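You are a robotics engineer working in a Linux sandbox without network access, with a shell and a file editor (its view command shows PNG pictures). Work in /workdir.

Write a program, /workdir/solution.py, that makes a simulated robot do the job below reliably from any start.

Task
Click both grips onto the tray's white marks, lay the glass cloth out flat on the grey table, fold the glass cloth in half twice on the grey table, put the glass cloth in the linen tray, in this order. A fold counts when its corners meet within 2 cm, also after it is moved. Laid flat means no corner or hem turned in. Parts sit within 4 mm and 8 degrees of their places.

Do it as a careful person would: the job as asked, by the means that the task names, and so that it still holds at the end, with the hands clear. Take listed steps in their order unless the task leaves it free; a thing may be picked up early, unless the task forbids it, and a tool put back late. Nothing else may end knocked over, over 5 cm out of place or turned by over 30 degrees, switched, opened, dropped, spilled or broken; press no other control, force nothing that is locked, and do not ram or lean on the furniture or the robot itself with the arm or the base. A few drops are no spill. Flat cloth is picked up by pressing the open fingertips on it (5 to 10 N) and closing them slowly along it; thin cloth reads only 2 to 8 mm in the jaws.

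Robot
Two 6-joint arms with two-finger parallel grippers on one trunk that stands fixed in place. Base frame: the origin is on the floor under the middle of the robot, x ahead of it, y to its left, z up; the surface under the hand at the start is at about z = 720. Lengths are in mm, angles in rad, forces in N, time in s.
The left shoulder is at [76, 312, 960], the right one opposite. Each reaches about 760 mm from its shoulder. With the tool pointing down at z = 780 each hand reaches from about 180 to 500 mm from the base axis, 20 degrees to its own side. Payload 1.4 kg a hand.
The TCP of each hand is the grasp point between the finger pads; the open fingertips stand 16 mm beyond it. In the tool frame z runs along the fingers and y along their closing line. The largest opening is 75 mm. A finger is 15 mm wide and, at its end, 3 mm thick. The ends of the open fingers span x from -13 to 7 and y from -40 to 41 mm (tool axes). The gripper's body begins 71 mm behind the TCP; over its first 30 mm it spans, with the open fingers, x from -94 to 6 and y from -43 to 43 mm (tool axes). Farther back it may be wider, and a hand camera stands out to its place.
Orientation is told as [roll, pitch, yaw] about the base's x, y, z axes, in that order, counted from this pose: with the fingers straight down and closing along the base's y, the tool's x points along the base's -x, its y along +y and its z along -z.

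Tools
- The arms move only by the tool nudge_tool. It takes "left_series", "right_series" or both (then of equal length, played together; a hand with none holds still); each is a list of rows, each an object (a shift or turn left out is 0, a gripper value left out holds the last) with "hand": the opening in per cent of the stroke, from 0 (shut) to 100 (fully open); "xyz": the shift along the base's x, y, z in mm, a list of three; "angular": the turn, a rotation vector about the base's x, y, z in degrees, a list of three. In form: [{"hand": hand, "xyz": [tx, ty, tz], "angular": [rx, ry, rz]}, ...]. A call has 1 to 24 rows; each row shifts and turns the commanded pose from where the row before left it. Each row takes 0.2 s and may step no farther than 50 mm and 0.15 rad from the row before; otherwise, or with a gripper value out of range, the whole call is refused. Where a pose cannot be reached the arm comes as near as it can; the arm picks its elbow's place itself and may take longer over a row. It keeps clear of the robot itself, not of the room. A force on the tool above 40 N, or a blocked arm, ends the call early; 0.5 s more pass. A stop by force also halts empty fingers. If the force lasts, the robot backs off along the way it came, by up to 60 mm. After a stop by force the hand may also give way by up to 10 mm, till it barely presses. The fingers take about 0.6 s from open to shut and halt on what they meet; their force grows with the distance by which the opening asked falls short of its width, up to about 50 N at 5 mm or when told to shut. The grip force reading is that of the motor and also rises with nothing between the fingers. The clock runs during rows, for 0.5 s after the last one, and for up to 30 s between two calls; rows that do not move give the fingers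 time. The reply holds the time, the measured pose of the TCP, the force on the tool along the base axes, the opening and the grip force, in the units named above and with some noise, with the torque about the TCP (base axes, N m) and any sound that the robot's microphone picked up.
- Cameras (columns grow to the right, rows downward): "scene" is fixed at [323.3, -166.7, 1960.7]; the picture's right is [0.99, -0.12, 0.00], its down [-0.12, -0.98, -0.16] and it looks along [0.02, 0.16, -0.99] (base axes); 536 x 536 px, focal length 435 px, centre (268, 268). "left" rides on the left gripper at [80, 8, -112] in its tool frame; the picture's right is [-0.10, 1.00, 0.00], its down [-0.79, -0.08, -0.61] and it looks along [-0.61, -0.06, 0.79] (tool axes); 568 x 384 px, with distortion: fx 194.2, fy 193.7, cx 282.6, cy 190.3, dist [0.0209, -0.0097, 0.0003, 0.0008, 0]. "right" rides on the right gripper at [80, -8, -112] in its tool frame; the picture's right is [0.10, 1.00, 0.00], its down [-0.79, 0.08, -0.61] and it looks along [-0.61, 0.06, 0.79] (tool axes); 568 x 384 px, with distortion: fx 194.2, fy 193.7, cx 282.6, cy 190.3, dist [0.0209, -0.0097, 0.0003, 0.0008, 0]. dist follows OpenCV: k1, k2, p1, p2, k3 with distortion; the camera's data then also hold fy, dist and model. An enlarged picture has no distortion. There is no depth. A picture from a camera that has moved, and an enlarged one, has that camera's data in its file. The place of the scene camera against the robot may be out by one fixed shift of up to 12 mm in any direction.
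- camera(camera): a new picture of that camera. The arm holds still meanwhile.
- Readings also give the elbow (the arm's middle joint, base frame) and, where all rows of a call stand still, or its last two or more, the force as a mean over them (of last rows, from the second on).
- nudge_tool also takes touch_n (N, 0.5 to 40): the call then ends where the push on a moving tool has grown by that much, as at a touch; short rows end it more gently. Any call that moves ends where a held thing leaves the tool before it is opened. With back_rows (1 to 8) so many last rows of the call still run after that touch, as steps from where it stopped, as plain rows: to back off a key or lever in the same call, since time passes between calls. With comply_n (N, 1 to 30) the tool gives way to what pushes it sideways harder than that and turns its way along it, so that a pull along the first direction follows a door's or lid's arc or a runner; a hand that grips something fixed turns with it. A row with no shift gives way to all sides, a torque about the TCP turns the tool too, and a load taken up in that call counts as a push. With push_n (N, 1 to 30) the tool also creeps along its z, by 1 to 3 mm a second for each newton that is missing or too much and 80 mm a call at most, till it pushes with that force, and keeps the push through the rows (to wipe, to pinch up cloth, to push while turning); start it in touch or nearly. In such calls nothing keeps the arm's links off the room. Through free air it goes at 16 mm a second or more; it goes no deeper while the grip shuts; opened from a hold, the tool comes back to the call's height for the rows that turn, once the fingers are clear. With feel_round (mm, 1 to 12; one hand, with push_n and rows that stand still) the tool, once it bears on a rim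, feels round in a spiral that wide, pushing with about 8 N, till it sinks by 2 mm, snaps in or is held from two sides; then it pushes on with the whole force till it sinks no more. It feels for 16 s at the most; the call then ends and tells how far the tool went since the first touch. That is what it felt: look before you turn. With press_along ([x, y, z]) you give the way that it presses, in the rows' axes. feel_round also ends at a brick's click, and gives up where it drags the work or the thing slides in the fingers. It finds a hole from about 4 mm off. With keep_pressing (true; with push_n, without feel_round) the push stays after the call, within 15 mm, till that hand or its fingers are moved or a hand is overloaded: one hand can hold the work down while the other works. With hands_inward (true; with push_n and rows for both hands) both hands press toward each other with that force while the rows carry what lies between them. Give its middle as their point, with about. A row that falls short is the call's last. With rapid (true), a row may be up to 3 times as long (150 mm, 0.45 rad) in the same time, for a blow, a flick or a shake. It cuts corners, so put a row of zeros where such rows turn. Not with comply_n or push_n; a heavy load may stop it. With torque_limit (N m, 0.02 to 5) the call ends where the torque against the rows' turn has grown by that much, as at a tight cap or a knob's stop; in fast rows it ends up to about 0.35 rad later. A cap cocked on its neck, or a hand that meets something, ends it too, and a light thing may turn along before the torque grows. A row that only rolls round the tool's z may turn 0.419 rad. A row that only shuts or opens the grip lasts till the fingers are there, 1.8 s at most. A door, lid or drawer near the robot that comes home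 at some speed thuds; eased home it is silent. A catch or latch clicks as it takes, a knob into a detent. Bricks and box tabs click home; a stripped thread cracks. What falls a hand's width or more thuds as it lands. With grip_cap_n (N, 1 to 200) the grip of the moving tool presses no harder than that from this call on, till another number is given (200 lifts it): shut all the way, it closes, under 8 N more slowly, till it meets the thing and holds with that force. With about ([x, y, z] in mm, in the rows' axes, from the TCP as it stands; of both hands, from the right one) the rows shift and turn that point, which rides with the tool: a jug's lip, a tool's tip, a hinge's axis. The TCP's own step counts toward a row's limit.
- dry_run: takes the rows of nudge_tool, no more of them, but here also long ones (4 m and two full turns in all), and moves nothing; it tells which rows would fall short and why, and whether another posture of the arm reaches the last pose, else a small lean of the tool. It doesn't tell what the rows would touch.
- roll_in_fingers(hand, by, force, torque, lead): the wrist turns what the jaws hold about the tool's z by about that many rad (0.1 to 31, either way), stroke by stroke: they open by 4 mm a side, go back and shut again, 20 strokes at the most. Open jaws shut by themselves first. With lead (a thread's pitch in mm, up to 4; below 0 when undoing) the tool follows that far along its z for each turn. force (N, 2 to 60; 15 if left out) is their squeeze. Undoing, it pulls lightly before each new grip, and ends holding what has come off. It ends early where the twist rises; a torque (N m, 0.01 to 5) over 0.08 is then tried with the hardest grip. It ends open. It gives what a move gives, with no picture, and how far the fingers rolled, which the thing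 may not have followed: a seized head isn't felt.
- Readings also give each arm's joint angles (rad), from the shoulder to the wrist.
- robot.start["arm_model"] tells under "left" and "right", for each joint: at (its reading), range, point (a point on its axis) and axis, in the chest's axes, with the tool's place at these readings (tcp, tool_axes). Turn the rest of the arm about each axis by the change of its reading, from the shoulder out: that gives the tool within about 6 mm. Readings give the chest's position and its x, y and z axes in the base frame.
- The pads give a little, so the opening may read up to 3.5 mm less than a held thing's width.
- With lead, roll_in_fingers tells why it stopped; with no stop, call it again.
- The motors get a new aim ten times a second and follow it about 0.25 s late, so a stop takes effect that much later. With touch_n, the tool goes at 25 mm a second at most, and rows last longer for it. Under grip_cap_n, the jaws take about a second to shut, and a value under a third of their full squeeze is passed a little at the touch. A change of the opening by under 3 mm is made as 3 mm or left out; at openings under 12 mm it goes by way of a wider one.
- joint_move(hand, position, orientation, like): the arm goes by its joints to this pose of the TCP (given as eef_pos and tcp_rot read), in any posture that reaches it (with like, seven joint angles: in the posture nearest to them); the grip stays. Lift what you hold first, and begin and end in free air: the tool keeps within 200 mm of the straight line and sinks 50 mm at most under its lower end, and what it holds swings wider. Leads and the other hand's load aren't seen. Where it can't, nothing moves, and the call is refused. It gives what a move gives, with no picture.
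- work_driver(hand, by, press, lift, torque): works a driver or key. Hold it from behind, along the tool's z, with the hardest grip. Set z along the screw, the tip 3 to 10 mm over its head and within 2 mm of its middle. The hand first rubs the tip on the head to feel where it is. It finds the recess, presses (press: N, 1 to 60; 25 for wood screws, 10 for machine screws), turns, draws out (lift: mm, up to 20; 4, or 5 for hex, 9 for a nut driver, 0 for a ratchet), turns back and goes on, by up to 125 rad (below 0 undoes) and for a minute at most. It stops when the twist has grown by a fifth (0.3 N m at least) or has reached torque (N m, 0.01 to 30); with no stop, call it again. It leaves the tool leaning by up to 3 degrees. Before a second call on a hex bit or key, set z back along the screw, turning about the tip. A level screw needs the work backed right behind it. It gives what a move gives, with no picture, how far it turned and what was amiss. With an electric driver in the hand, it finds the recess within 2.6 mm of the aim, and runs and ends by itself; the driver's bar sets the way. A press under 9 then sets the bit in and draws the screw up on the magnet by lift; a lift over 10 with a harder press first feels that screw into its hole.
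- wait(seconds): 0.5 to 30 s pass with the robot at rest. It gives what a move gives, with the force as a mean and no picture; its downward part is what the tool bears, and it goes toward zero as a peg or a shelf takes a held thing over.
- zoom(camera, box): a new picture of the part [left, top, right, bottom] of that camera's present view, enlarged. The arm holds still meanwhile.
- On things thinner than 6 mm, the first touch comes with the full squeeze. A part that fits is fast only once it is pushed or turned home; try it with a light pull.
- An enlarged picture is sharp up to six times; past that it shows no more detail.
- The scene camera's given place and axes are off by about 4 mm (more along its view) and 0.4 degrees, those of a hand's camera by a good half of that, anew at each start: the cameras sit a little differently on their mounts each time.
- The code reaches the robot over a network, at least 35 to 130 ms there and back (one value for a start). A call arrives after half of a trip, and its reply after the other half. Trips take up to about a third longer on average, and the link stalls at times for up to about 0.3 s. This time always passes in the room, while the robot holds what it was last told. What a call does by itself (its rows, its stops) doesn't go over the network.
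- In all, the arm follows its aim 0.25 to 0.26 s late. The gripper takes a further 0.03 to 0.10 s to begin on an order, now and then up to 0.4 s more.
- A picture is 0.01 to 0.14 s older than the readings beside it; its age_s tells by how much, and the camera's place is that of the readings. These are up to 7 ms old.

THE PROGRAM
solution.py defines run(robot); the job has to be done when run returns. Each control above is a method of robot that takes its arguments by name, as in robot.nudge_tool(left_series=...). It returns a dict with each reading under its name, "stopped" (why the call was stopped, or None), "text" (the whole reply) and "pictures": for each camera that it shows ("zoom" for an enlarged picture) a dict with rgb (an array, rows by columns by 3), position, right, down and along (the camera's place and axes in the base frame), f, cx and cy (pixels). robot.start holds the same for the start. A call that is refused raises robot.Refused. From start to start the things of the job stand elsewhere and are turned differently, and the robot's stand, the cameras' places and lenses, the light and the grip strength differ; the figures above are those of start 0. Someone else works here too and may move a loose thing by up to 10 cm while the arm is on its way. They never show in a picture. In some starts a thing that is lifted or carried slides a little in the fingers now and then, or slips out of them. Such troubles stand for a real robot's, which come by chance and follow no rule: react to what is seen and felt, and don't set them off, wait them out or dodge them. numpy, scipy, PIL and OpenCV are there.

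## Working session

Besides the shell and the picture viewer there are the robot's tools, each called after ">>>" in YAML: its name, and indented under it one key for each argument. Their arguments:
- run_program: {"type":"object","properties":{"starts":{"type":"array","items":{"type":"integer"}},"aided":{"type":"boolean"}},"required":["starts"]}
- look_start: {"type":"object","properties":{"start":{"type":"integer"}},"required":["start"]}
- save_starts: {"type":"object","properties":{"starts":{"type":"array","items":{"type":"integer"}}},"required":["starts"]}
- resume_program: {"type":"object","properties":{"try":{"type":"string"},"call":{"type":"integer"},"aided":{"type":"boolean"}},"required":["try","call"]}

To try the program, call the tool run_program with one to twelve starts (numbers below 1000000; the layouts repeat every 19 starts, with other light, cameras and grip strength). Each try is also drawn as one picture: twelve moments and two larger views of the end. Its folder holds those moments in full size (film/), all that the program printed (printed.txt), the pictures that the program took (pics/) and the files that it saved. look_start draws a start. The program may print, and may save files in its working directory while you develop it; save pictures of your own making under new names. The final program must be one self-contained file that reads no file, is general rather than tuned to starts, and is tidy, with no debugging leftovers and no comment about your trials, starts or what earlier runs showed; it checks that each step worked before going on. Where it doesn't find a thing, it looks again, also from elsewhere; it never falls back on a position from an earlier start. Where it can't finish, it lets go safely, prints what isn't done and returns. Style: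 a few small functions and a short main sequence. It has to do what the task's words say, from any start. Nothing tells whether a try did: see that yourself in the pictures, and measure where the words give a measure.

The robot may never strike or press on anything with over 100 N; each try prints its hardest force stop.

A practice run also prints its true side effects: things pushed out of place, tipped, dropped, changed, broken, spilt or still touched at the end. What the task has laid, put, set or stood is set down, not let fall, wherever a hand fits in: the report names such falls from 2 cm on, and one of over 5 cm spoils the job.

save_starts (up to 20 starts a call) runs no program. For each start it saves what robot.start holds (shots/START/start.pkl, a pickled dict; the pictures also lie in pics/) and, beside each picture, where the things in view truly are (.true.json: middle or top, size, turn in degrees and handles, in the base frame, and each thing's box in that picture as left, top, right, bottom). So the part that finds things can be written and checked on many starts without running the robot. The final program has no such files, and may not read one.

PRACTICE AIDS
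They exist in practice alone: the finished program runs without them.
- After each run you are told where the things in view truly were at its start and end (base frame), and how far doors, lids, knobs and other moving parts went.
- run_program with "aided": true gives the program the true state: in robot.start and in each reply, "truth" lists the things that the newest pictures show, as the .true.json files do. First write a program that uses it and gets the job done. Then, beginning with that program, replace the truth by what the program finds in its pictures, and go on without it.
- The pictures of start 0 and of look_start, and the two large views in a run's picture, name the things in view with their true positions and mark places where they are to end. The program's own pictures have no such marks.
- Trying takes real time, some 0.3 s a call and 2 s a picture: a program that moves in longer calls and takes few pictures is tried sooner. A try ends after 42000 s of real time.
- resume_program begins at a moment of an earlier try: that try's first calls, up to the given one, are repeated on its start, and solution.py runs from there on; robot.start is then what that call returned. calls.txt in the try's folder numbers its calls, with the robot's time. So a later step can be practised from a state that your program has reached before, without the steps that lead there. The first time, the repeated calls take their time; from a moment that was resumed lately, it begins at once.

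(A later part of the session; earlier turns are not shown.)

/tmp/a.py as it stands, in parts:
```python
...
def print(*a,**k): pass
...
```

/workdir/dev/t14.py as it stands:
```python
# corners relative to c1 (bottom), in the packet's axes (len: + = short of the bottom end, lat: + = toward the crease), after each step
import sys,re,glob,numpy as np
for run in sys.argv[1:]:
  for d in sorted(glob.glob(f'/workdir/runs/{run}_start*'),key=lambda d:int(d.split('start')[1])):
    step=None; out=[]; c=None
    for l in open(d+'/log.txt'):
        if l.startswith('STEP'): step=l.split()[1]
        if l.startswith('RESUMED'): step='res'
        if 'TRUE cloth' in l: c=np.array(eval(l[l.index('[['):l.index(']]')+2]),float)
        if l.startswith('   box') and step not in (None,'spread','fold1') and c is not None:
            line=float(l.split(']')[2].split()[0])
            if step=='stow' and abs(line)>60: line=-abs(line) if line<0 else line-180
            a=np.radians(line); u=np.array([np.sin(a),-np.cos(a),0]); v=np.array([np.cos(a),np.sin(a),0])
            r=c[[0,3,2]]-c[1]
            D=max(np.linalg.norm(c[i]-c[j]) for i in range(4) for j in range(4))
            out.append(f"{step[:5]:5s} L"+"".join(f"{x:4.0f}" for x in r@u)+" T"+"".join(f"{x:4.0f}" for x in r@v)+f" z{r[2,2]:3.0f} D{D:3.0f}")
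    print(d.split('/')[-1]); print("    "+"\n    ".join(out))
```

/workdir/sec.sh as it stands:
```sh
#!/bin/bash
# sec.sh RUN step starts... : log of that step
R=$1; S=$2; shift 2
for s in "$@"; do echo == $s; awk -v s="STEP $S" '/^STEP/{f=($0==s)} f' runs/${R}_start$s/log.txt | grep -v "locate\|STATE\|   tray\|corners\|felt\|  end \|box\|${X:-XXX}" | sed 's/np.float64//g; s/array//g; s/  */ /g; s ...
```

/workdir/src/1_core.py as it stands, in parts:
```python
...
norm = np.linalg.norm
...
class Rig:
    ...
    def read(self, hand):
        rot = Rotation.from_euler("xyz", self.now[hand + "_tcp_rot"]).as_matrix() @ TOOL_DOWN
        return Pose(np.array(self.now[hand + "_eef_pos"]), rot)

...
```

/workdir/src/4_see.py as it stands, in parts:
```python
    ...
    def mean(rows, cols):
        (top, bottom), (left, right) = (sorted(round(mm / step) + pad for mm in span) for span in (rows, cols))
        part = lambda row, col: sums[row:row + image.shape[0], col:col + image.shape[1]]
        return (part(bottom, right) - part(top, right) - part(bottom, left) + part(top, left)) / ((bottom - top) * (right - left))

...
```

View /workdir/m.png

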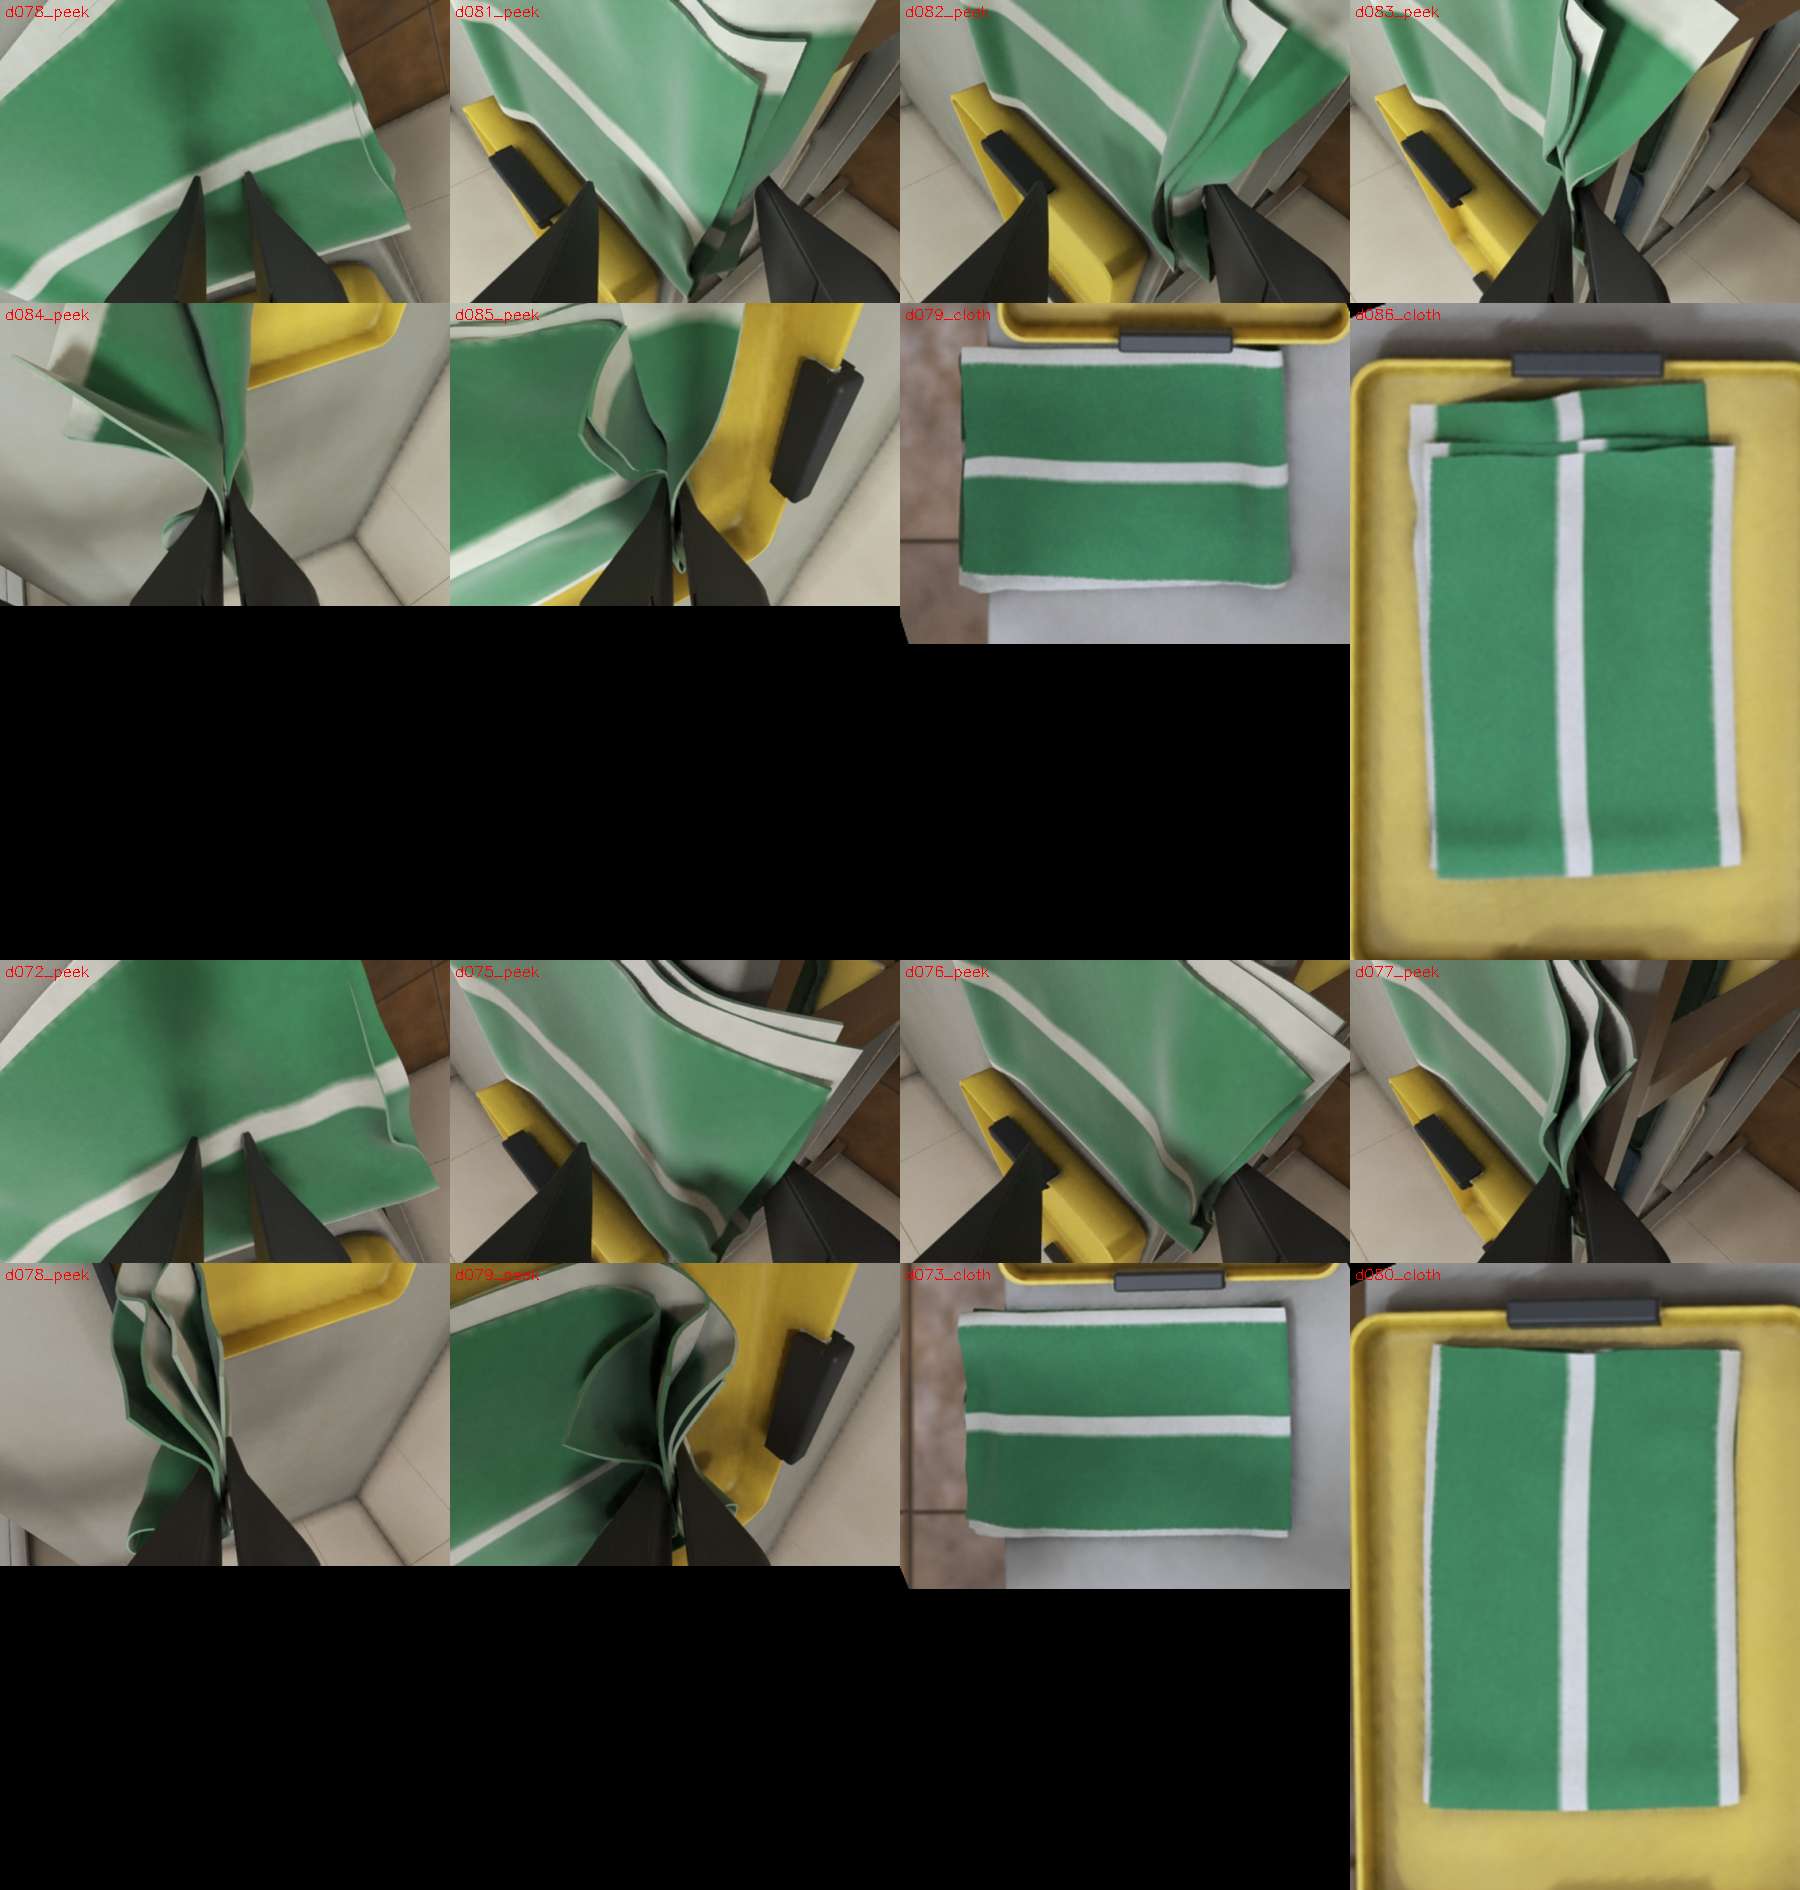

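```bash
cd /workdir && W=190 ./sec.sh 187 fold1 137 | tail -5; W=190 ./sec.sh 187 fold2 137; W=190 ./sec.sh 187 uncurl 137; cat dev/t17.py | head -30; python3 dev/t17.py 185 187 | cut -c1-220; python3 dev/t14.py 185 187 | cut -c1-220
```

```text
 peek hang [[264, 98, 905], [267, -364, 920]] c0 [228 114 734] 0-3 [-29 493 -19] 1-2 [-11 494 -20] 0-1 [-25 4 0] 3-2 [-7 5 -1]
 holding left [268. 100.3 895.5] -7 0
 holding right [ 268. -365.4 909.5] -7 0
 peek touch [[344, 98, 870], [346, -364, 884]] c0 [278 111 721] 0-3 [-39 494 0] 1-2 [-35 492 0] 0-1 [-12 6 0] 3-2 [-8 4 0]
 T [[343, 117, 723], [350, 111, 721], [348, -383, 721], [340, -380, 723]] 0.51 736.0  [ 9.4 494. 8.8 497. 500. 491.1] {}
== 137
STEP fold2
 LOOSE 787 917
 peek pressed [[434, -365, 738]] c0 [343 117 723] 0-3 [ 3 497 0] 1-2 [ 2 494 0] 0-1 [-7 6 2] 3-2 [-8 3 2]
 peek gathered [[435, -365, 737]] c0 [342 105 723] 0-3 [ -3 496 1] 1-2 [ -1 495 0] 0-1 [-8 5 2] 3-2 [-6 4 1]
 shut [([1.2, 0.3, 3.1])]
 peek pinched [6.1] [[433, -363, 759]] c0 [343 100 723] 0-3 [-11 493 1] 1-2 [-12 491 0] 0-1 [-7 4 2] 3-2 [-8 2 1]
 lower -6.7
 at -76 excess 16.5
 lower -0.2
 at -53 excess 12.5
 lower -0.9
 top stripe [-19.5 -19. -18.2 -18. -17. -16. ] hand -1.8
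 askew -7.9
 lower -3.2
 top stripe [-15.5 -14.8 -13. -11.8 -10.3 -8.2] hand 11.0
 askew 3.7
 T [[343, 101, 723], [350, 96, 721], [362, 85, 728], [355, 90, 725]] 0.28 739.0  [ 8.8 17.7 9.1 16.4 25.3 8.8] {}
 rolled 34.0
== 137
STEP uncurl
 peek gathered [[380, 42, 740]] c0 [340 80 725] 0-3 [-12 12 -11] 1-2 [-13 5 -26] 0-1 [-7 6 3] 3-2 [ -8 -1 -12]
 peek up [[379, 49, 785]] c0 [336 90 723] 0-3 [-13 11 -8] 1-2 [-12 9 -17] 0-1 [-8 6 2] 3-2 [-7 4 -7]
 T [[336, 90, 723], [344, 84, 721], [356, 75, 738], [349, 79, 731]] 0.27 739.0  [10.2 22.7 10.7 18.8 29.2 12.2] {}
 rolled 30.0
import sys,re,glob,json,numpy as np
for run in sys.argv[1:]:
  for d in sorted(glob.glob(f'/workdir/runs/{run}_start*'),key=lambda d:int(d.split('start')[1])):
    o=''
    for l in open(d+'/log.txt'):
        if l.startswith('   edges'): E=float(l.split(', ')[1].split(')')[0])+10
        if 'TRUE cloth' in l: c=np.array(eval(l[l.index('[['):l.index(']]')+2]))
        if l.startswith('STEP stow'): o+=str([(int(c[i][1]-E),int(c[i][2]-720)) for i in (1,0,3,2)])
        if 'peek shut' in l: o+=' w'+l.split()[2]
    print(d[14:],o)
185_start103 [(17, -8), (22, -9), (20, -6), (20, 2)] w3.8
185_start104 [(18, -12), (19, -7), (24, -11), (22, -5)] w4.0
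185_start112 [(8, -1), (14, 0), (26, -5), (28, -2)] w4.8
185_start114 [(12, -4), (18, -4), (24, -6), (25, -3)] w4.9
185_start115 [(17, -7), (22, -8), (31, -10), (27, -1)] w3.9
185_start116 [(11, -3), (15, -3), (26, -10), (27, -6)] w4.7
185_start117 [(16, -8), (19, -9), (22, -9), (22, -5)] w3.9
185_start118 [(21, -13), (20, -16), (28, -16), (25, -3)] w3.5
185_start119 [(18, -14), (21, -14), (22, -12), (22, 2)] w4.8
185_start500 [(14, -7), (17, -7), (23, -11), (24, -5)] w4.7
185_start506 [(5, 0), (10, 1), (17, 1), (19, 3)] w3.8
185_start511 [(14, -4), (17, -3), (25, -6), (21, 2)] w3.8
187_start127 
187_start128 [(20, -17), (25, -18), (25, -12), (25, -5)] w3.9
187_start129 [(7, 0), (12, 0), (23, -4), (24, -2)] w3.6
187_start130 [(9, 0), (12, 1), (19, 1), (14, 4)] w3.9
187_start131 [(-4, 1), (2, 3), (3, 4), (9, 7)] w5.0
187_start132 [(13, -3), (16, -2), (21, -3), (20, 3)] w3.9
187_start133 [(19, -9), (23, -10), (28, -13), (30, -6)] w3.9
187_start134 [(9, -3), (13, -4), (23, -10), (23, -7)] w3.8
187_start135 [(12, -4), (19, -5), (27, -10), (27, -4)] w3.9
187_start136 [(20, -7), (23, -8), (26, -8), (25, -2)] w3.9
187_start137 [(17, -15), (22, -17), (17, -3), (17, 9)] w4.9
187_start138 [(19, -9), (22, -10), (14, -1), (14, 2)] w4.0
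185_start103
    fold2 L  -5   1   3 T  -5  -7   1 z  9 D 12
    uncur L  -5  -2   1 T  -5  -7  -0 z  6 D  9
    slide L  -5  -3  -3 T  -4  -6   1 z 10 D 12
    stow  L  -1   4   7 T  -6  -9  -5 z  6 D 10
185_start104
    fold2 L   1  -5   1 T -15  -4   1 z  5 D 17
    uncur L   1  -5  -1 T -14  -5  -1 z  5 D 14
    slide L  -1  -6  -4 T -14  -5  -1 z  7 D 15
    stow  L   3  -2   1 T -14  -9  -6 z  5 D 14
185_start112
    fold2 L  -5 -14  -9 T  -7   5  15 z  7 D 23
    uncur L  -6 -19 -22 T  -7   5  14 z  2 D 27
    slide L  -6 -18 -20 T  -7   6  14 z -1 D 24
    stow  L  -1 -13 -14 T  -8  -0   7 z  5 D 20
185_start114
    fold2 L  -6 -11  -7 T  -7   1  11 z  5 D 18
    uncur L  -6 -12 -12 T  -6   2  10 z  4 D 17
    slide L  -6 -12 -13 T  -8   0   8 z  1 D 17
    stow  L  -1  -6  -4 T  -9  -5  -1 z  4 D  9
185_start115
    fold2 L  -6 -11  -4 T  -7   2  10 z  5 D 17
    uncur L  -6 -15  -7 T  -6   3   8 z  7 D 16
    slide L  -5 -14 -10 T  -7   2   7 z  6 D 16
    stow  L  -3  -4   2 T  -8  -4   0 z  7 D 11
185_start116
    fold2 L   1  33  50 T -10  -2   9 z 10 D 54
    unrol L   0 -14 -10 T -10   1  10 z  4 D 22
    uncur L  -3 -16 -17 T -10   1   8 z  4 D 23
    slide L  -4 -15 -16 T -10   1   8 z -3 D 22
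    stow  L   2  -9  -6 T -11  -1   3 z  5 D 16
185_start117
    fold2 L  -2 485 488 T -11 -15  -3 z  0 D490
    fold2 L  -2  -5   1 T -11 -11   1 z  7 D 14
    uncur L  -3  -7  -5 T -10 -10   0 z  5 D 12
    slide L  -3  -6  -6 T -10  -9   0 z  3 D 11
    stow  L  -7 -10  -9 T -12 -14  -8 z  5 D 17
185_start118
    fold2 L  -2  -9   0 T -17  -9  -1 z  5 D 17
    uncur L  -2  -9   0 T -17  -9  -4 z  5 D 17
    slide L   0  -7  -4 T -15  -8  -4 z 10 D 18
    stow  L  -1  -6   2 T -18 -15 -14 z  4 D 18
185_start119
    fold2 L  -3   0   5 T -11 -10  -2 z 15 D 18
    uncur L  -2  -2   3 T -11 -10  -3 z 10 D 12
    slide L  -3  -4  -4 T -11 -11  -5 z 16 D 17
    stow  L   1  -0   4 T -12 -14 -10 z 14 D 18
185_start500
    fold2 L  -3  -8  -4 T  -8   1   5 z  5 D 13
    uncur L  -4 -10  -9 T  -7   1   5 z  4 D 13
    slide L  -3  -9 -10 T  -8   0   4 z  2 D 14
    stow  L  16  -1   2 T -13  -4  -4 z 13 D 25
185_start506
    fold2 L  -5  -7  -4 T  -6   3  12 z  5 D 18
    uncur L  -6 -11 -12 T  -7   2   9 z  4 D 17
    slide L  -6 -12 -13 T  -7   2   8 z  3 D 18
    stow  L  -3  -5  -3 T  -8   0   5 z  5 D 13
185_start511
    fold2 L  -5 -11  -4 T  -6  -2  -4 z  8 D 11
    uncur L  -3 -12  -5 T  -5  -2  -5 z  5 D 12
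    slide L  -3 -11  -7 T  -5  -3  -5 z  6 D 12
    stow  L  -3  -5  -1 T  -3 -10  -7 z  5 D 11
187_start127
    
187_start128
    fold2 L  -6   0   5 T -13 -18 -11 z  9 D 18
    uncur L  -5  -1   2 T -12 -17 -12 z  4 D 17
    slide L  -5  -5  -5 T -11 -16 -11 z 12 D 17
    stow  L  -1   6   8 T -12 -21 -19 z  3 D 22
187_start129
    fold2 L  -5 -10  -6 T  -8   1  10 z  5 D 18
    uncur L  -6 -16 -16 T  -7   2   9 z  2 D 19
    slide L  -5 -16 -17 T  -7   1   8 z -2 D 19
    stow  L  -1  -7  -5 T  -8  -3   2 z  6 D 11
187_start130
    fold2 L  -4  -9  -4 T -15  -6   2 z  5 D 17
    uncur L  -5  -9  -4 T -13  -5  -1 z  5 D 14
    slide L  -4 -10  -5 T -14  -5  -2 z  4 D 14
    stow  L  -0  -1   3 T -13  -8  -6 z  7 D 13
187_start131
    fold2 L  -6  -8  -4 T  -5 -11  -1 z  9 D 14
    uncur L  -7  -9 -13 T  -5 -12  -2 z  5 D 15
    slide L  -7  -9 -13 T  -5 -12  -2 z  6 D 15
    stow  L -14 -13 -13 T  -3 -16  -8 z  3 D 21
187_start132
    fold2 L  -3  42  58 T -12   1   8 z 10 D 65
    unrol L  -3  -6  -3 T -12  -2   2 z 13 D 18
    uncur L  -2  -8  -7 T -11  -2   2 z  5 D 14
    slide L  -3  -8  -7 T -11  -1   2 z  6 D 14
    stow  L   0  -1   3 T -12  -5  -6 z  6 D 12
187_start133
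    fold2 L  -4  -8  -0 T -11  -7   2 z  9 D 16
    uncur L  -5 -11 -10 T -11  -7   2 z  4 D 14
    slide L  -4  -9 -11 T -10  -6   2 z  3 D 14
    stow  L  -2  -4  -3 T  -9 -10  -6 z  9 D 11
187_start134
    fold2 L  -3 -10  -7 T  -5   2   9 z  5 D 15
    uncur L  -5 -17 -16 T  -4   5  10 z  2 D 19
    slide L  -4 -14 -13 T  -4   4   9 z -4 D 17
    stow  L  -4  -7  -5 T   0   3   8 z  5 D 11
187_start135
    fold2 L  -5 -12  -7 T  -9   1  12 z  8 D 22
    uncur L  -7 -17 -15 T  -8   2  12 z  4 D 22
    slide L  -7 -15 -15 T  -9   2  11 z  0 D 22
    stow  L  -1  -5  -1 T  -8  -0   7 z  5 D 15
187_start136
    fold2 L  -4  -7  -1 T -16 -10  -2 z  5 D 16
    uncur L  -3  -7  -3 T -15  -8  -4 z  5 D 15
    slide L  -3  -6  -5 T -15  -8  -4 z  5 D 15
    stow  L  -1   0   4 T -16 -14 -11 z  4 D 16
187_start137
    fold2 L  -5   6  10 T  -7   5  13 z  7 D 25
    uncur L  -6   5   9 T  -8   5  12 z 17 D 29
    slide L  -5   0   0 T  -7   5  11 z 24 D 32
    stow  L -36 -14  -7 T -81 -74 -70 z 16 D 89
187_start138
    fold2 L  -3   6   8 T  -8   0   7 z  7 D 20
    uncur L  -3   7   8 T  -7  -0   7 z  6 D 18
    slide L  -3   5   5 T  -6   1   8 z 11 D 20
    stow  L  -4   9  11 T  -6  -3   2 z  5 D 17
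```

```bash
cd /workdir && cat > dev/u10.py <<'E'
import glob,re,sys
import numpy as np
num=lambda s:[float(x) for x in re.findall(r'-?\d+\.?\d*',s)]
R=[]
for run in sys.argv[1:]:
  for f in sorted(glob.glob(f'runs/{run}_start*/log.txt')):
    T=open(f).read()
    if 'STEP uncurl' not in T or 'TRUE cloth' not in T: continue
    a=T.split('STEP uncurl')[0].split('STEP fold2')[-1].split('\n')
    w=[num(l)[0] for l in a if 'peek pinched' in l]; ex=[num(l) for l in a if 'excess' in l]; ask=[num(l)[0] for l in a if l.startswith('   askew')]
    l=[l for l in a if 'TRUE cloth' in l][-1]; c=np.array(eval(l[l.index('[['):l.index(']]')+2])); box=num([l for l in a if l.startswith('   box')][-1])
    rolled=[num(l)[0] for l in a if 'rolled' in l]
    fin=num([l for l in T.split('\n') if 'TRUE cloth' in l][-1].split('13:')[1])
    way=np.array([-np.sin(np.radians(box[5])),np.cos(np.radians(box[5])),0])
    R.append((round((c[0]-c[3])@way),f[5:-8],w,ex,ask,rolled,box[3],max(fin)))
for r in sorted(R): print(*r)
E
python3 dev/u10.py 171 177 185 187
```

```text
-15 177_start111 [4.1] [[-76.0, 12.5], [-51.0, -6.5]] [10.2, 6.0, 2.7] [81.25, 25.0] 251.3 24.1
-14 185_start116 [3.9] [[-76.0, 2.5], [-64.0, 0.5]] [-16.0, -5.9, 1.0] [88.0, 24.0] 252.3 15.9
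-13 177_start108 [4.5] [[-76.0, 5.5], [-57.0, -3.5]] [16.0, 13.7, -1.6] [10.0] 248.0 12.2
-12 177_start89 [4.0] [[-76.0, 14.5], [-50.0, 10.5]] [16.0, 0.5] [81.0, 32.0] 271.0 19.9
-10 177_start105 [4.9] [[-76.0, 9.5], [-54.0, 1.5]] [-0.8] [11.0] 252.0 13.9
-10 185_start112 [4.5] [[-76.0, 3.5], [-63.0, 2.5]] [-4.9, -8.5, 0.7] [24.75] 255.5 18.3
-8 177_start106 [4.0] [[-76.0, 8.5], [-54.0, 0.5]] [11.7, -1.8] [6.0] 250.3 79.6
-8 187_start134 [3.6] [[-76.0, 8.5], [-59.0, 6.5]] [-16.0, -2.5] [18.25] 262.1 9.8
-7 171_start101 [4.1] [[-76.0, 5.5], [-68.0, 4.5], [-62.0, 4.5], [-56.0, -1.5]] [-1.6] [13.0] 254.5 10.4
-7 187_start135 [4.1] [[-76.0, 6.5], [-61.0, 3.5]] [-16.0, 1.2] [16.0] 255.5 15.6
-6 185_start104 [4.8] [[-76.0, 2.5], [-64.0, -1.5]] [-9.6, -2.0] [14.0] 248.0 13.3
-6 185_start118 [4.2] [[-76.0, 3.5], [-63.0, 2.5]] [-16.0, -2.2] [12.0] 252.8 16.0
-6 185_start511 [4.3] [[-76.0, 3.5], [-63.0, 3.5]] [-1.7] [14.0] 256.3 8.4
-5 171_start96 [4.0] [[-76.0, 7.5], [-65.0, 4.5], [-59.0, 3.5]] [-9.6, -5.3, -3.6] [42.0] 254.2 15.0
-5 177_start107 [3.9] [[-76.0, 8.5], [-54.0, 0.5]] [0.7] [24.0] 251.2 8.2
-5 177_start109 [4.2] [[-76.0, 16.5], [-48.0, 2.5]] [0.7] [12.0] 254.2 10.5
-5 177_start113 [4.4] [[-76.0, 10.5], [-53.0, 4.5]] [-3.8] [11.0] 254.9 8.4
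-5 185_start114 [4.2] [[-76.0, 3.5], [-63.0, 1.5]] [-13.1, -6.3, -1.0] [12.5] 252.8 9.7
-5 185_start115 [3.9] [[-76.0, 2.5], [-64.0, 1.5]] [-11.5, -13.5, -1.2] [13.0] 252.1 11.9
-5 185_start500 [4.9] [[-76.0, 5.5], [-62.0, 2.5]] [-16.0, -0.4] [10.75] 253.5 16.3
-5 187_start129 [4.5] [[-76.0, 10.5], [-58.0, 3.5]] [-11.0, -0.6] [18.0] 258.0 11.9
-5 187_start130 [4.2] [[-76.0, 1.5], [-65.0, 1.5]] [-0.9] [8.0] 252.4 10.2
-4 187_start133 [3.9] [[-76.0, 5.5], [-62.0, 2.5]] [-7.7, -7.7, -5.8] [28.0] 252.7 10.3
-3 185_start117 [5.3] [[-76.0, 8.5], [-59.0, 1.5]] [-4.1, -8.5, -4.6] [26.75] 252.1 14.6
-3 185_start506 [4.0] [[-76.0, 0.5], [-65.0, 1.5]] [-12.6, -8.4, -0.3] [20.75] 256.6 13.4
-3 187_start132 [4.2] [[-76.0, 0.5], [-65.0, -0.5]] [-4.7, -1.7] [73.0, 21.25] 250.2 11.2
-3 187_start136 [4.2] [[-76.0, 14.5], [-55.0, 0.5]] [-11.5, -2.0] [28.0] 248.9 16.0
-2 177_start110 [4.8] [[-76.0, 13.5], [-50.0, 1.5]] [5.9, -1.6] [20.0] 251.6 12.2
-2 187_start131 [4.0] [[-76.0, 5.5], [-62.0, 3.5]] [-0.9] [26.0] 255.0 19.8
1 171_start92 [4.4] [[-76.0, 8.5], [-64.0, 2.5]] [3.4] [29.0] 251.7 12.1
1 171_start99 [3.7] [[-76.0, 5.5], [-68.0, 1.5]] [-16.0, -3.6] [30.0] 255.4 12.0
2 171_start100 [4.2] [[-76.0, 15.5], [-54.0, 2.5]] [-10.1, -0.3] [28.0] 252.0 11.9
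2 171_start102 [4.0] [[-76.0, 11.5], [-60.0, -1.5]] [5.5, -2.5] [34.25] 249.8 19.0
3 185_start119 [3.8] [[-76.0, 3.5], [-63.0, -1.5]] [-0.5] [29.0] 249.6 16.7
4 171_start88 [4.0] [[-76.0, 5.5], [-68.0, 1.5]] [-13.8, -1.9] [22.25] 252.8 11.1
4 171_start97 [4.2] [[-76.0, 5.5], [-68.0, 2.5]] [-5.3, -0.2] [80.0, 44.0] 250.7 24.4
6 185_start103 [4.6] [[-76.0, 3.5], [-63.0, -0.5]] [0.6] [23.0] 250.9 10.2
6 187_start128 [4.6] [[-76.0, 2.5], [-64.0, -0.5]] [-2.2] [15.0] 247.0 20.2
7 171_start95 [5.0] [[-76.0, 10.5], [-61.0, 2.5]] [-3.9] [28.0] 251.1 20.6
9 187_start138 [4.8] [[-76.0, 17.5], [-52.0, 2.5]] [-0.4] [40.0] 256.3 16.4
10 171_start94 [3.8] [[-76.0, 8.5], [-64.0, 3.5]] [-1.8] [78.0, 34.25] 256.1 15.0
10 187_start137 [6.1] [[-76.0, 16.5], [-53.0, 12.5]] [-7.9, 3.7] [34.0] 258.0 87.6
12 171_start98 [4.2] [[-76.0, 7.5], [-66.0, 2.5]] [2.2] [38.0] 251.6 23.1
```

```bash
cd /workdir && cat > dev/u11.py <<'E'
import glob,re,sys
import numpy as np
np.set_printoptions(precision=2,suppress=True,linewidth=170)
num=lambda s:[float(x) for x in re.findall(r'-?\d+\.?\d*',s)]
R=[]
for run in sys.argv[1:]:
  for f in sorted(glob.glob(f'runs/{run}_start*/log.txt')):
    T=open(f).read()
    if 'STEP stow' not in T or 'TRUE cloth' not in T: continue
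    pre,a=T.split('STEP slide')[0].rsplit('STEP fold2',1); a=a.split('\n')
    C=lambda l:np.array(eval(l[l.index('[['):l.index(']]')+2]))
    c1=C([l for l in pre.split('\n') if 'TRUE cloth' in l][-1]); b1=num([l for l in pre.split('\n') if l.startswith('   box')][-1])
    top=[num(l) for l in a if 'top stripe' in l]; low=[num(l)[0] for l in a if l.startswith('   lower')]
    c=C([l for l in a if 'TRUE cloth' in l][-1]); cf=C([l for l in a if 'TRUE cloth' in l][0]); box=num([l for l in a if l.startswith('   box')][-1])
    ac=np.array([np.cos(np.radians(box[5])),np.sin(np.radians(box[5])),0])
    R.append((round((c[2]-c[0])@ac,1),round((c[3]-c[0])@ac,1),round((c[1]-c[0])@ac,1),f[5:-8],top[-1],len(top),top[0][-1],low,(cf[0]-c1[0])[0],round(box[5]-b1[5],1)))
for r in sorted(R): print(*r)
y=np.array([r[0] for r in R]); X=np.array([r[4] for r in R]); n=np.array([r[5]>1 for r in R])
for name,A in (('none',X[:,:0]),('now',np.array([np.polyval(np.polyfit(np.arange(-130,-54,15),x[:6],1),20) for x in X])[:,None]),('hand',X[:,6:]),('0,5',X[:,[0,5]]),('0,5,hand',X[:,[0,5,6]]),('+n',np.c_[X[:,[0,5,6]],n])):
    A=np.c_[A,np.ones(len(y))]; k=np.linalg.lstsq(A,y,rcond=None)[0]; print(name,k,(y-A@k).std())
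E
python3 dev/u11.py 177 185 187
```

```text
-0.3 -5.2 11.8 187_start128 [-16.8, -16.2, -15.0, -13.2, -12.8, -12.5, 5.0] 1 5.0 [-2.6, -2.4, -4.3] -1 2.6
0.1 2.5 4.8 185_start511 [-16.4, -16.2, -15.4, -14.2, -12.9, -11.4, -1.9] 1 -1.9 [0.7, 0.5] 0 2.1
3.2 -6.9 4.8 187_start131 [-17.0, -17.5, -15.8, -14.0, -13.0, -11.8, -2.0] 1 -2.0 [1.4, -0.6, -2.1] -2 1.7
4.9 -2.0 4.9 185_start103 [-18.2, -17.5, -16.0, -14.2, -12.7, -11.5, 6.5] 1 6.5 [-1.4, -1.2, -4.0] 0 1.2
7.9 1.0 11.0 185_start119 [-14.3, -14.3, -13.5, -12.3, -10.5, -10.3, 2.7] 1 2.7 [-0.2, 1.0, -2.0] 1 1.5
9.3 2.3 8.9 177_start108 [-16.0, -15.5, -14.8, -14.0, -13.0, -10.7, -16.2] 3 4.2 [-4.5, -1.5, 2.6, 7.9, 0.7] -5 1.7
10.0 0.1 9.9 185_start117 [-13.5, -13.5, -12.5, -13.0, -12.2, -11.2, 2.5] 3 -8.2 [4.8, 1.8, 2.4, 1.4, 2.2] 1 1.0
10.0 3.0 20.0 177_start111 [-12.8, -12.2, -11.2, -10.2, -9.0, -7.2, -12.5] 3 -0.2 [-1.0, 1.0, 7.1, 7.6, 5.0] -1 0.0
11.0 4.0 9.0 177_start109 [-11.5, -11.0, -10.3, -9.8, -8.8, -7.8, 7.5] 1 7.5 [-0.8, -0.6, 1.8] 0 -0.2
11.0 7.0 15.0 187_start136 [-9.8, -9.5, -9.5, -9.5, -9.0, -8.0, 1.0] 2 -6.7 [2.0, 2.7, 6.2, 6.3] 1 -0.2
11.9 7.8 7.1 185_start500 [-18.0, -17.2, -16.2, -15.2, -13.5, -11.2, 14.8] 2 1.3 [2.4, -0.6, -3.2, -3.4] -1 -1.4
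12.0 7.0 13.0 177_start110 [-15.3, -14.5, -13.8, -13.0, -12.0, -10.8, 1.0] 2 7.5 [-3.1, -0.9, 1.7, 1.3] -2 1.2
12.0 7.9 13.1 187_start130 [-12.5, -11.8, -11.0, -10.5, -9.7, -9.2, 2.8] 1 2.8 [0.8, 0.5, 0.1] -2 -1.5
13.0 4.0 11.0 187_start133 [-13.5, -13.5, -13.2, -13.2, -12.5, -12.0, 5.3] 3 -8.0 [3.5, 1.5, 3.6, 2.7, 3.7] 1 0.3
13.0 7.9 17.0 185_start118 [-9.8, -10.0, -10.0, -9.8, -9.0, -8.2, 7.0] 2 -8.0 [5.2, 2.5, 3.6, 4.9] 2 -0.7
13.0 8.9 14.0 185_start104 [-14.5, -14.0, -13.2, -12.5, -11.5, -10.7, 13.5] 2 5.8 [-2.7, -0.7, -2.7, -2.0] 1 -0.1
13.0 9.0 11.0 187_start132 [-18.3, -17.0, -16.0, -14.8, -13.5, -12.5, 8.7] 2 6.0 [-4.4, -0.6, -3.3, -3.1] 0 0.4
13.7 6.8 6.9 187_start138 [-12.5, -11.8, -11.5, -10.8, -9.8, -8.8, 5.8] 1 5.8 [-1.4, -1.2, -4.2] 2 0.3
13.8 8.7 4.1 187_start134 [-12.0, -12.0, -11.5, -11.5, -10.5, -9.5, 6.8] 2 -6.7 [6.2, 3.4, 1.8, 1.4] 1 -0.5
13.9 9.6 6.2 185_start115 [-13.8, -13.5, -13.0, -12.2, -11.0, -9.8, 10.3] 3 -7.0 [1.2, 0.7, 1.4, 2.3, 3.6] 1 -2.1
14.0 7.0 8.0 177_start113 [-15.8, -14.8, -14.5, -14.0, -13.0, -12.0, 1.2] 1 1.2 [1.7, -1.3, 0.8] 1 0.2
14.1 7.1 8.9 177_start107 [-10.2, -9.5, -9.0, -7.8, -7.8, -7.5, 4.0] 1 4.0 [2.5, 2.0, 2.7] 0 0.7
14.8 7.8 9.1 177_start105 [-11.7, -11.0, -10.7, -10.2, -9.2, -8.7, -3.0] 1 -3.0 [2.4, 2.1, 2.9] 0 -1.1
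15.0 16.0 9.0 177_start106 [-19.1, -18.3, -17.6, -16.1, -14.3, -12.8, -3.1] 2 6.1 [-3.0, 2.0] -1 0.1
15.8 7.8 6.2 185_start114 [-13.5, -13.0, -12.2, -11.5, -10.5, -9.8, 9.8] 3 -4.0 [0.7, 0.7, -0.4, 0.9, 1.0] 0 -1.2
15.8 8.9 7.2 185_start506 [-15.0, -14.2, -13.5, -12.7, -11.2, -10.0, 14.5] 3 -1.7 [0.7, 2.2, -0.8, 0.3, 1.0] 1 -0.7
15.9 8.9 7.1 187_start129 [-12.2, -11.8, -11.2, -10.8, -9.8, -8.8, 8.8] 2 -2.5 [2.0, 1.8, 1.1, 2.0] 1 -0.8
17.8 10.8 10.0 185_start116 [-13.8, -13.0, -11.8, -11.5, -10.2, -8.5, 10.8] 3 -8.8 [3.2, 1.4, 4.6, 3.0, 4.9] 2 -0.8
19.8 9.8 8.1 187_start135 [-12.5, -12.0, -10.8, -10.2, -9.2, -8.0, 4.2] 2 -10.0 [3.2, 1.5, 3.0, 3.1] 1 -1.5
20.3 13.2 8.1 187_start137 [-15.5, -14.8, -13.0, -11.8, -10.3, -8.2, 11.0] 2 -1.8 [-6.7, -0.2, -0.9, -3.2] 0 -0.7
21.2 12.3 7.3 185_start112 [-14.2, -13.7, -12.2, -11.7, -10.7, -9.0, 11.0] 3 -2.8 [2.3, 1.3, 1.2, -1.7, -1.6] -1 -3.4
none [12.29] 5.02700718606004
now [ 0.77 16.86] 4.813539041009226
hand [ 0.28 11.04] 4.63440416577454
0,5 [-0.35  1.88 26.01] 4.406907409796718
0,5,hand [-0.32  1.79  0.26 24.41] 4.006588722512749
+n [-0.2   1.54  0.2   4.59 20.92] 3.3869488163724855
```

```bash
cd /workdir && cat > dev/u12.py <<'E'
import glob,re,sys,itertools
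import numpy as np
np.set_printoptions(precision=1,suppress=True,linewidth=170)
num=lambda s:[float(x) for x in re.findall(r'-?\d+\.?\d*',s)]
R=[]
for run in sys.argv[1:]:
  for f in sorted(glob.glob(f'runs/{run}_start*/log.txt')):
    T=open(f).read()
    if 'STEP stow' not in T or 'TRUE cloth' not in T: continue
    step=None;S={}
    for l in T.split('\n'):
        if l.startswith('STEP'): step=l.split()[1]
        if 'TRUE cloth' in l: S[step]=np.array(eval(l[l.index('[['):l.index(']]')+2]),float)
    st=S['stow']; st=np.c_[-st[:,1],st[:,0],st[:,2]]
    R.append((f[5:-8],np.array([S.get('unroll',S['fold2']),S['uncurl'],S['slide'],st])))
def D(c,d=(0,0),pairs=list(itertools.combinations(range(4),2)),k=3):
    c=c.copy(); c[2:,:2]+=d
    return max(np.linalg.norm((c[i]-c[j])[:k]) for i,j in pairs)
P4=[(0,1),(2,3),(0,3),(1,2)]
for n,c in R: print(n,'all',np.array([D(x) for x in c]),'four',np.array([D(x,pairs=P4) for x in c]))
G=[c for n,c in R if D(c[3])<40]
A=np.array([c-c[:,1:2] for c in G]); print('mean',A.mean(0)[:,[0,3,2],:2].reshape(4,6),'sd',A.std(0)[:,[0,3,2],:2].reshape(4,6),sep='\n')
for dL in (-2,0,2,4):
    print(dL,[ (dT,round(float(np.mean([1/(1+np.exp((20-max(min(D(c[0],(dT,dL)),D(c[1],(dT,dL))),D(c[3],(dT,dL))))/1.2)) for c in G])),2)) for dT in (-6,-4,-2,0,2)])
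E
python3 dev/u12.py 177 185 187
```

```text
177_start105 all [18.1 18.6 18.6 13.6] four [13.9 16.3 17.1 11.1]
177_start106 all [17.9 21.4 21.4 78.8] four [17.9 21.4 20.9 78.8]
177_start107 all [16.5 15.5 15.3  8.2] four [11.  12.2 11.7  7.5]
177_start108 all [17.4 17.5 18.5 12.7] four [16.9 17.1 17.1 12.6]
177_start109 all [13.9 14.  13.5 11.2] four [11.2 12.8 12.2 11.2]
177_start110 all [13.9 13.3 13.7 14.1] four [13.3 13.  13.  14.1]
177_start111 all [23.3 33.6 34.9 24.7] four [18.5 30.7 31.9 22.5]
177_start113 all [15.6 18.5 17.3  9.1] four [11.4 18.3 16.4  7.1]
185_start103 all [12.2  9.3 12.2 10.5] four [10.8  8.6 10.6 10.5]
185_start104 all [16.5 14.2 14.9 14.3] four [15.  14.2 14.9 14.3]
185_start112 all [22.8 26.6 24.5 20.5] four [18.4 25.9 23.9 16.6]
185_start114 all [18.2 17.2 17.5  9.1] four [13.5 16.1 15.3  9.1]
185_start115 all [17.4 15.6 16.4 10.7] four [11.9 13.5 13.6  8.8]
185_start116 all [22.4 22.9 21.8 16.4] four [17.9 19.2 18.1 14.9]
185_start117 all [14.3 12.4 11.2 17.3] four [14.3 10.6 10.5 13.9]
185_start118 all [17.3 17.1 17.7 18.1] four [17.3 17.1 15.3 18.1]
185_start119 all [18.5 12.4 17.2 17.7] four [15.9 11.4 17.2 17.7]
185_start500 all [13.4 13.2 14.  24.8] four [10.3 11.  11.  24.8]
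185_start506 all [18.4 17.2 17.6 13.3] four [13.3 15.5 15.9  8.8]
185_start511 all [11.2 12.4 11.9 11.2] four [10.1  9.3 10.5  8.8]
187_start128 all [18.  17.  17.5 21.6] four [15.1 13.  17.  20.5]
187_start129 all [18.3 18.9 18.5 11.5] four [12.7 18.5 18.5  8.3]
187_start130 all [17.5 14.  14.4 13. ] four [15.6 14.  14.4 13. ]
187_start131 all [13.7 15.3 15.1 20.6] four [12.8 14.1 14.9 15.6]
187_start132 all [18.4 14.2 14.5 12. ] four [13.5 11.4 11.4 12. ]
187_start133 all [15.8 14.1 14.5 11.2] four [13.9 12.2 11.6 11.2]
187_start134 all [14.6 19.  16.6 10.7] four [11.9 19.  16.6 10.7]
187_start135 all [21.9 21.6 21.6 15.3] four [15.6 19.6 18.6  8.9]
187_start136 all [16.5 15.3 15.3 16. ] four [16.5 15.3 15.3 16. ]
187_start137 all [25.3 29.2 32.  88.8] four [17.7 22.7 26.4 88.8]
187_start138 all [19.5 18.2 20.1 17.3] four [12.7 12.4 14.5 13.4]
mean
[[-9.9  3.8 -3.8  8.1  3.9  3.6]
 [-9.5  4.4 -3.8 10.8  2.5  9.1]
 [-9.5  4.3 -4.  10.4  2.1 10.5]
 [-9.7  1.6 -7.4  4.6 -3.3  1.7]]
sd
[[3.6 1.6 5.6 5.1 5.8 5.2]
 [3.7 2.5 6.  6.7 6.4 8.1]
 [3.5 2.5 5.5 6.  5.9 6.6]
 [4.2 4.3 5.7 5.7 6.5 6.5]]
-2 [(-6, 0.26), (-4, 0.22), (-2, 0.21), (0, 0.24), (2, 0.28)]
0 [(-6, 0.28), (-4, 0.24), (-2, 0.23), (0, 0.25), (2, 0.3)]
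2 [(-6, 0.3), (-4, 0.28), (-2, 0.27), (0, 0.28), (2, 0.33)]
4 [(-6, 0.35), (-4, 0.32), (-2, 0.32), (0, 0.33), (2, 0.39)]
```

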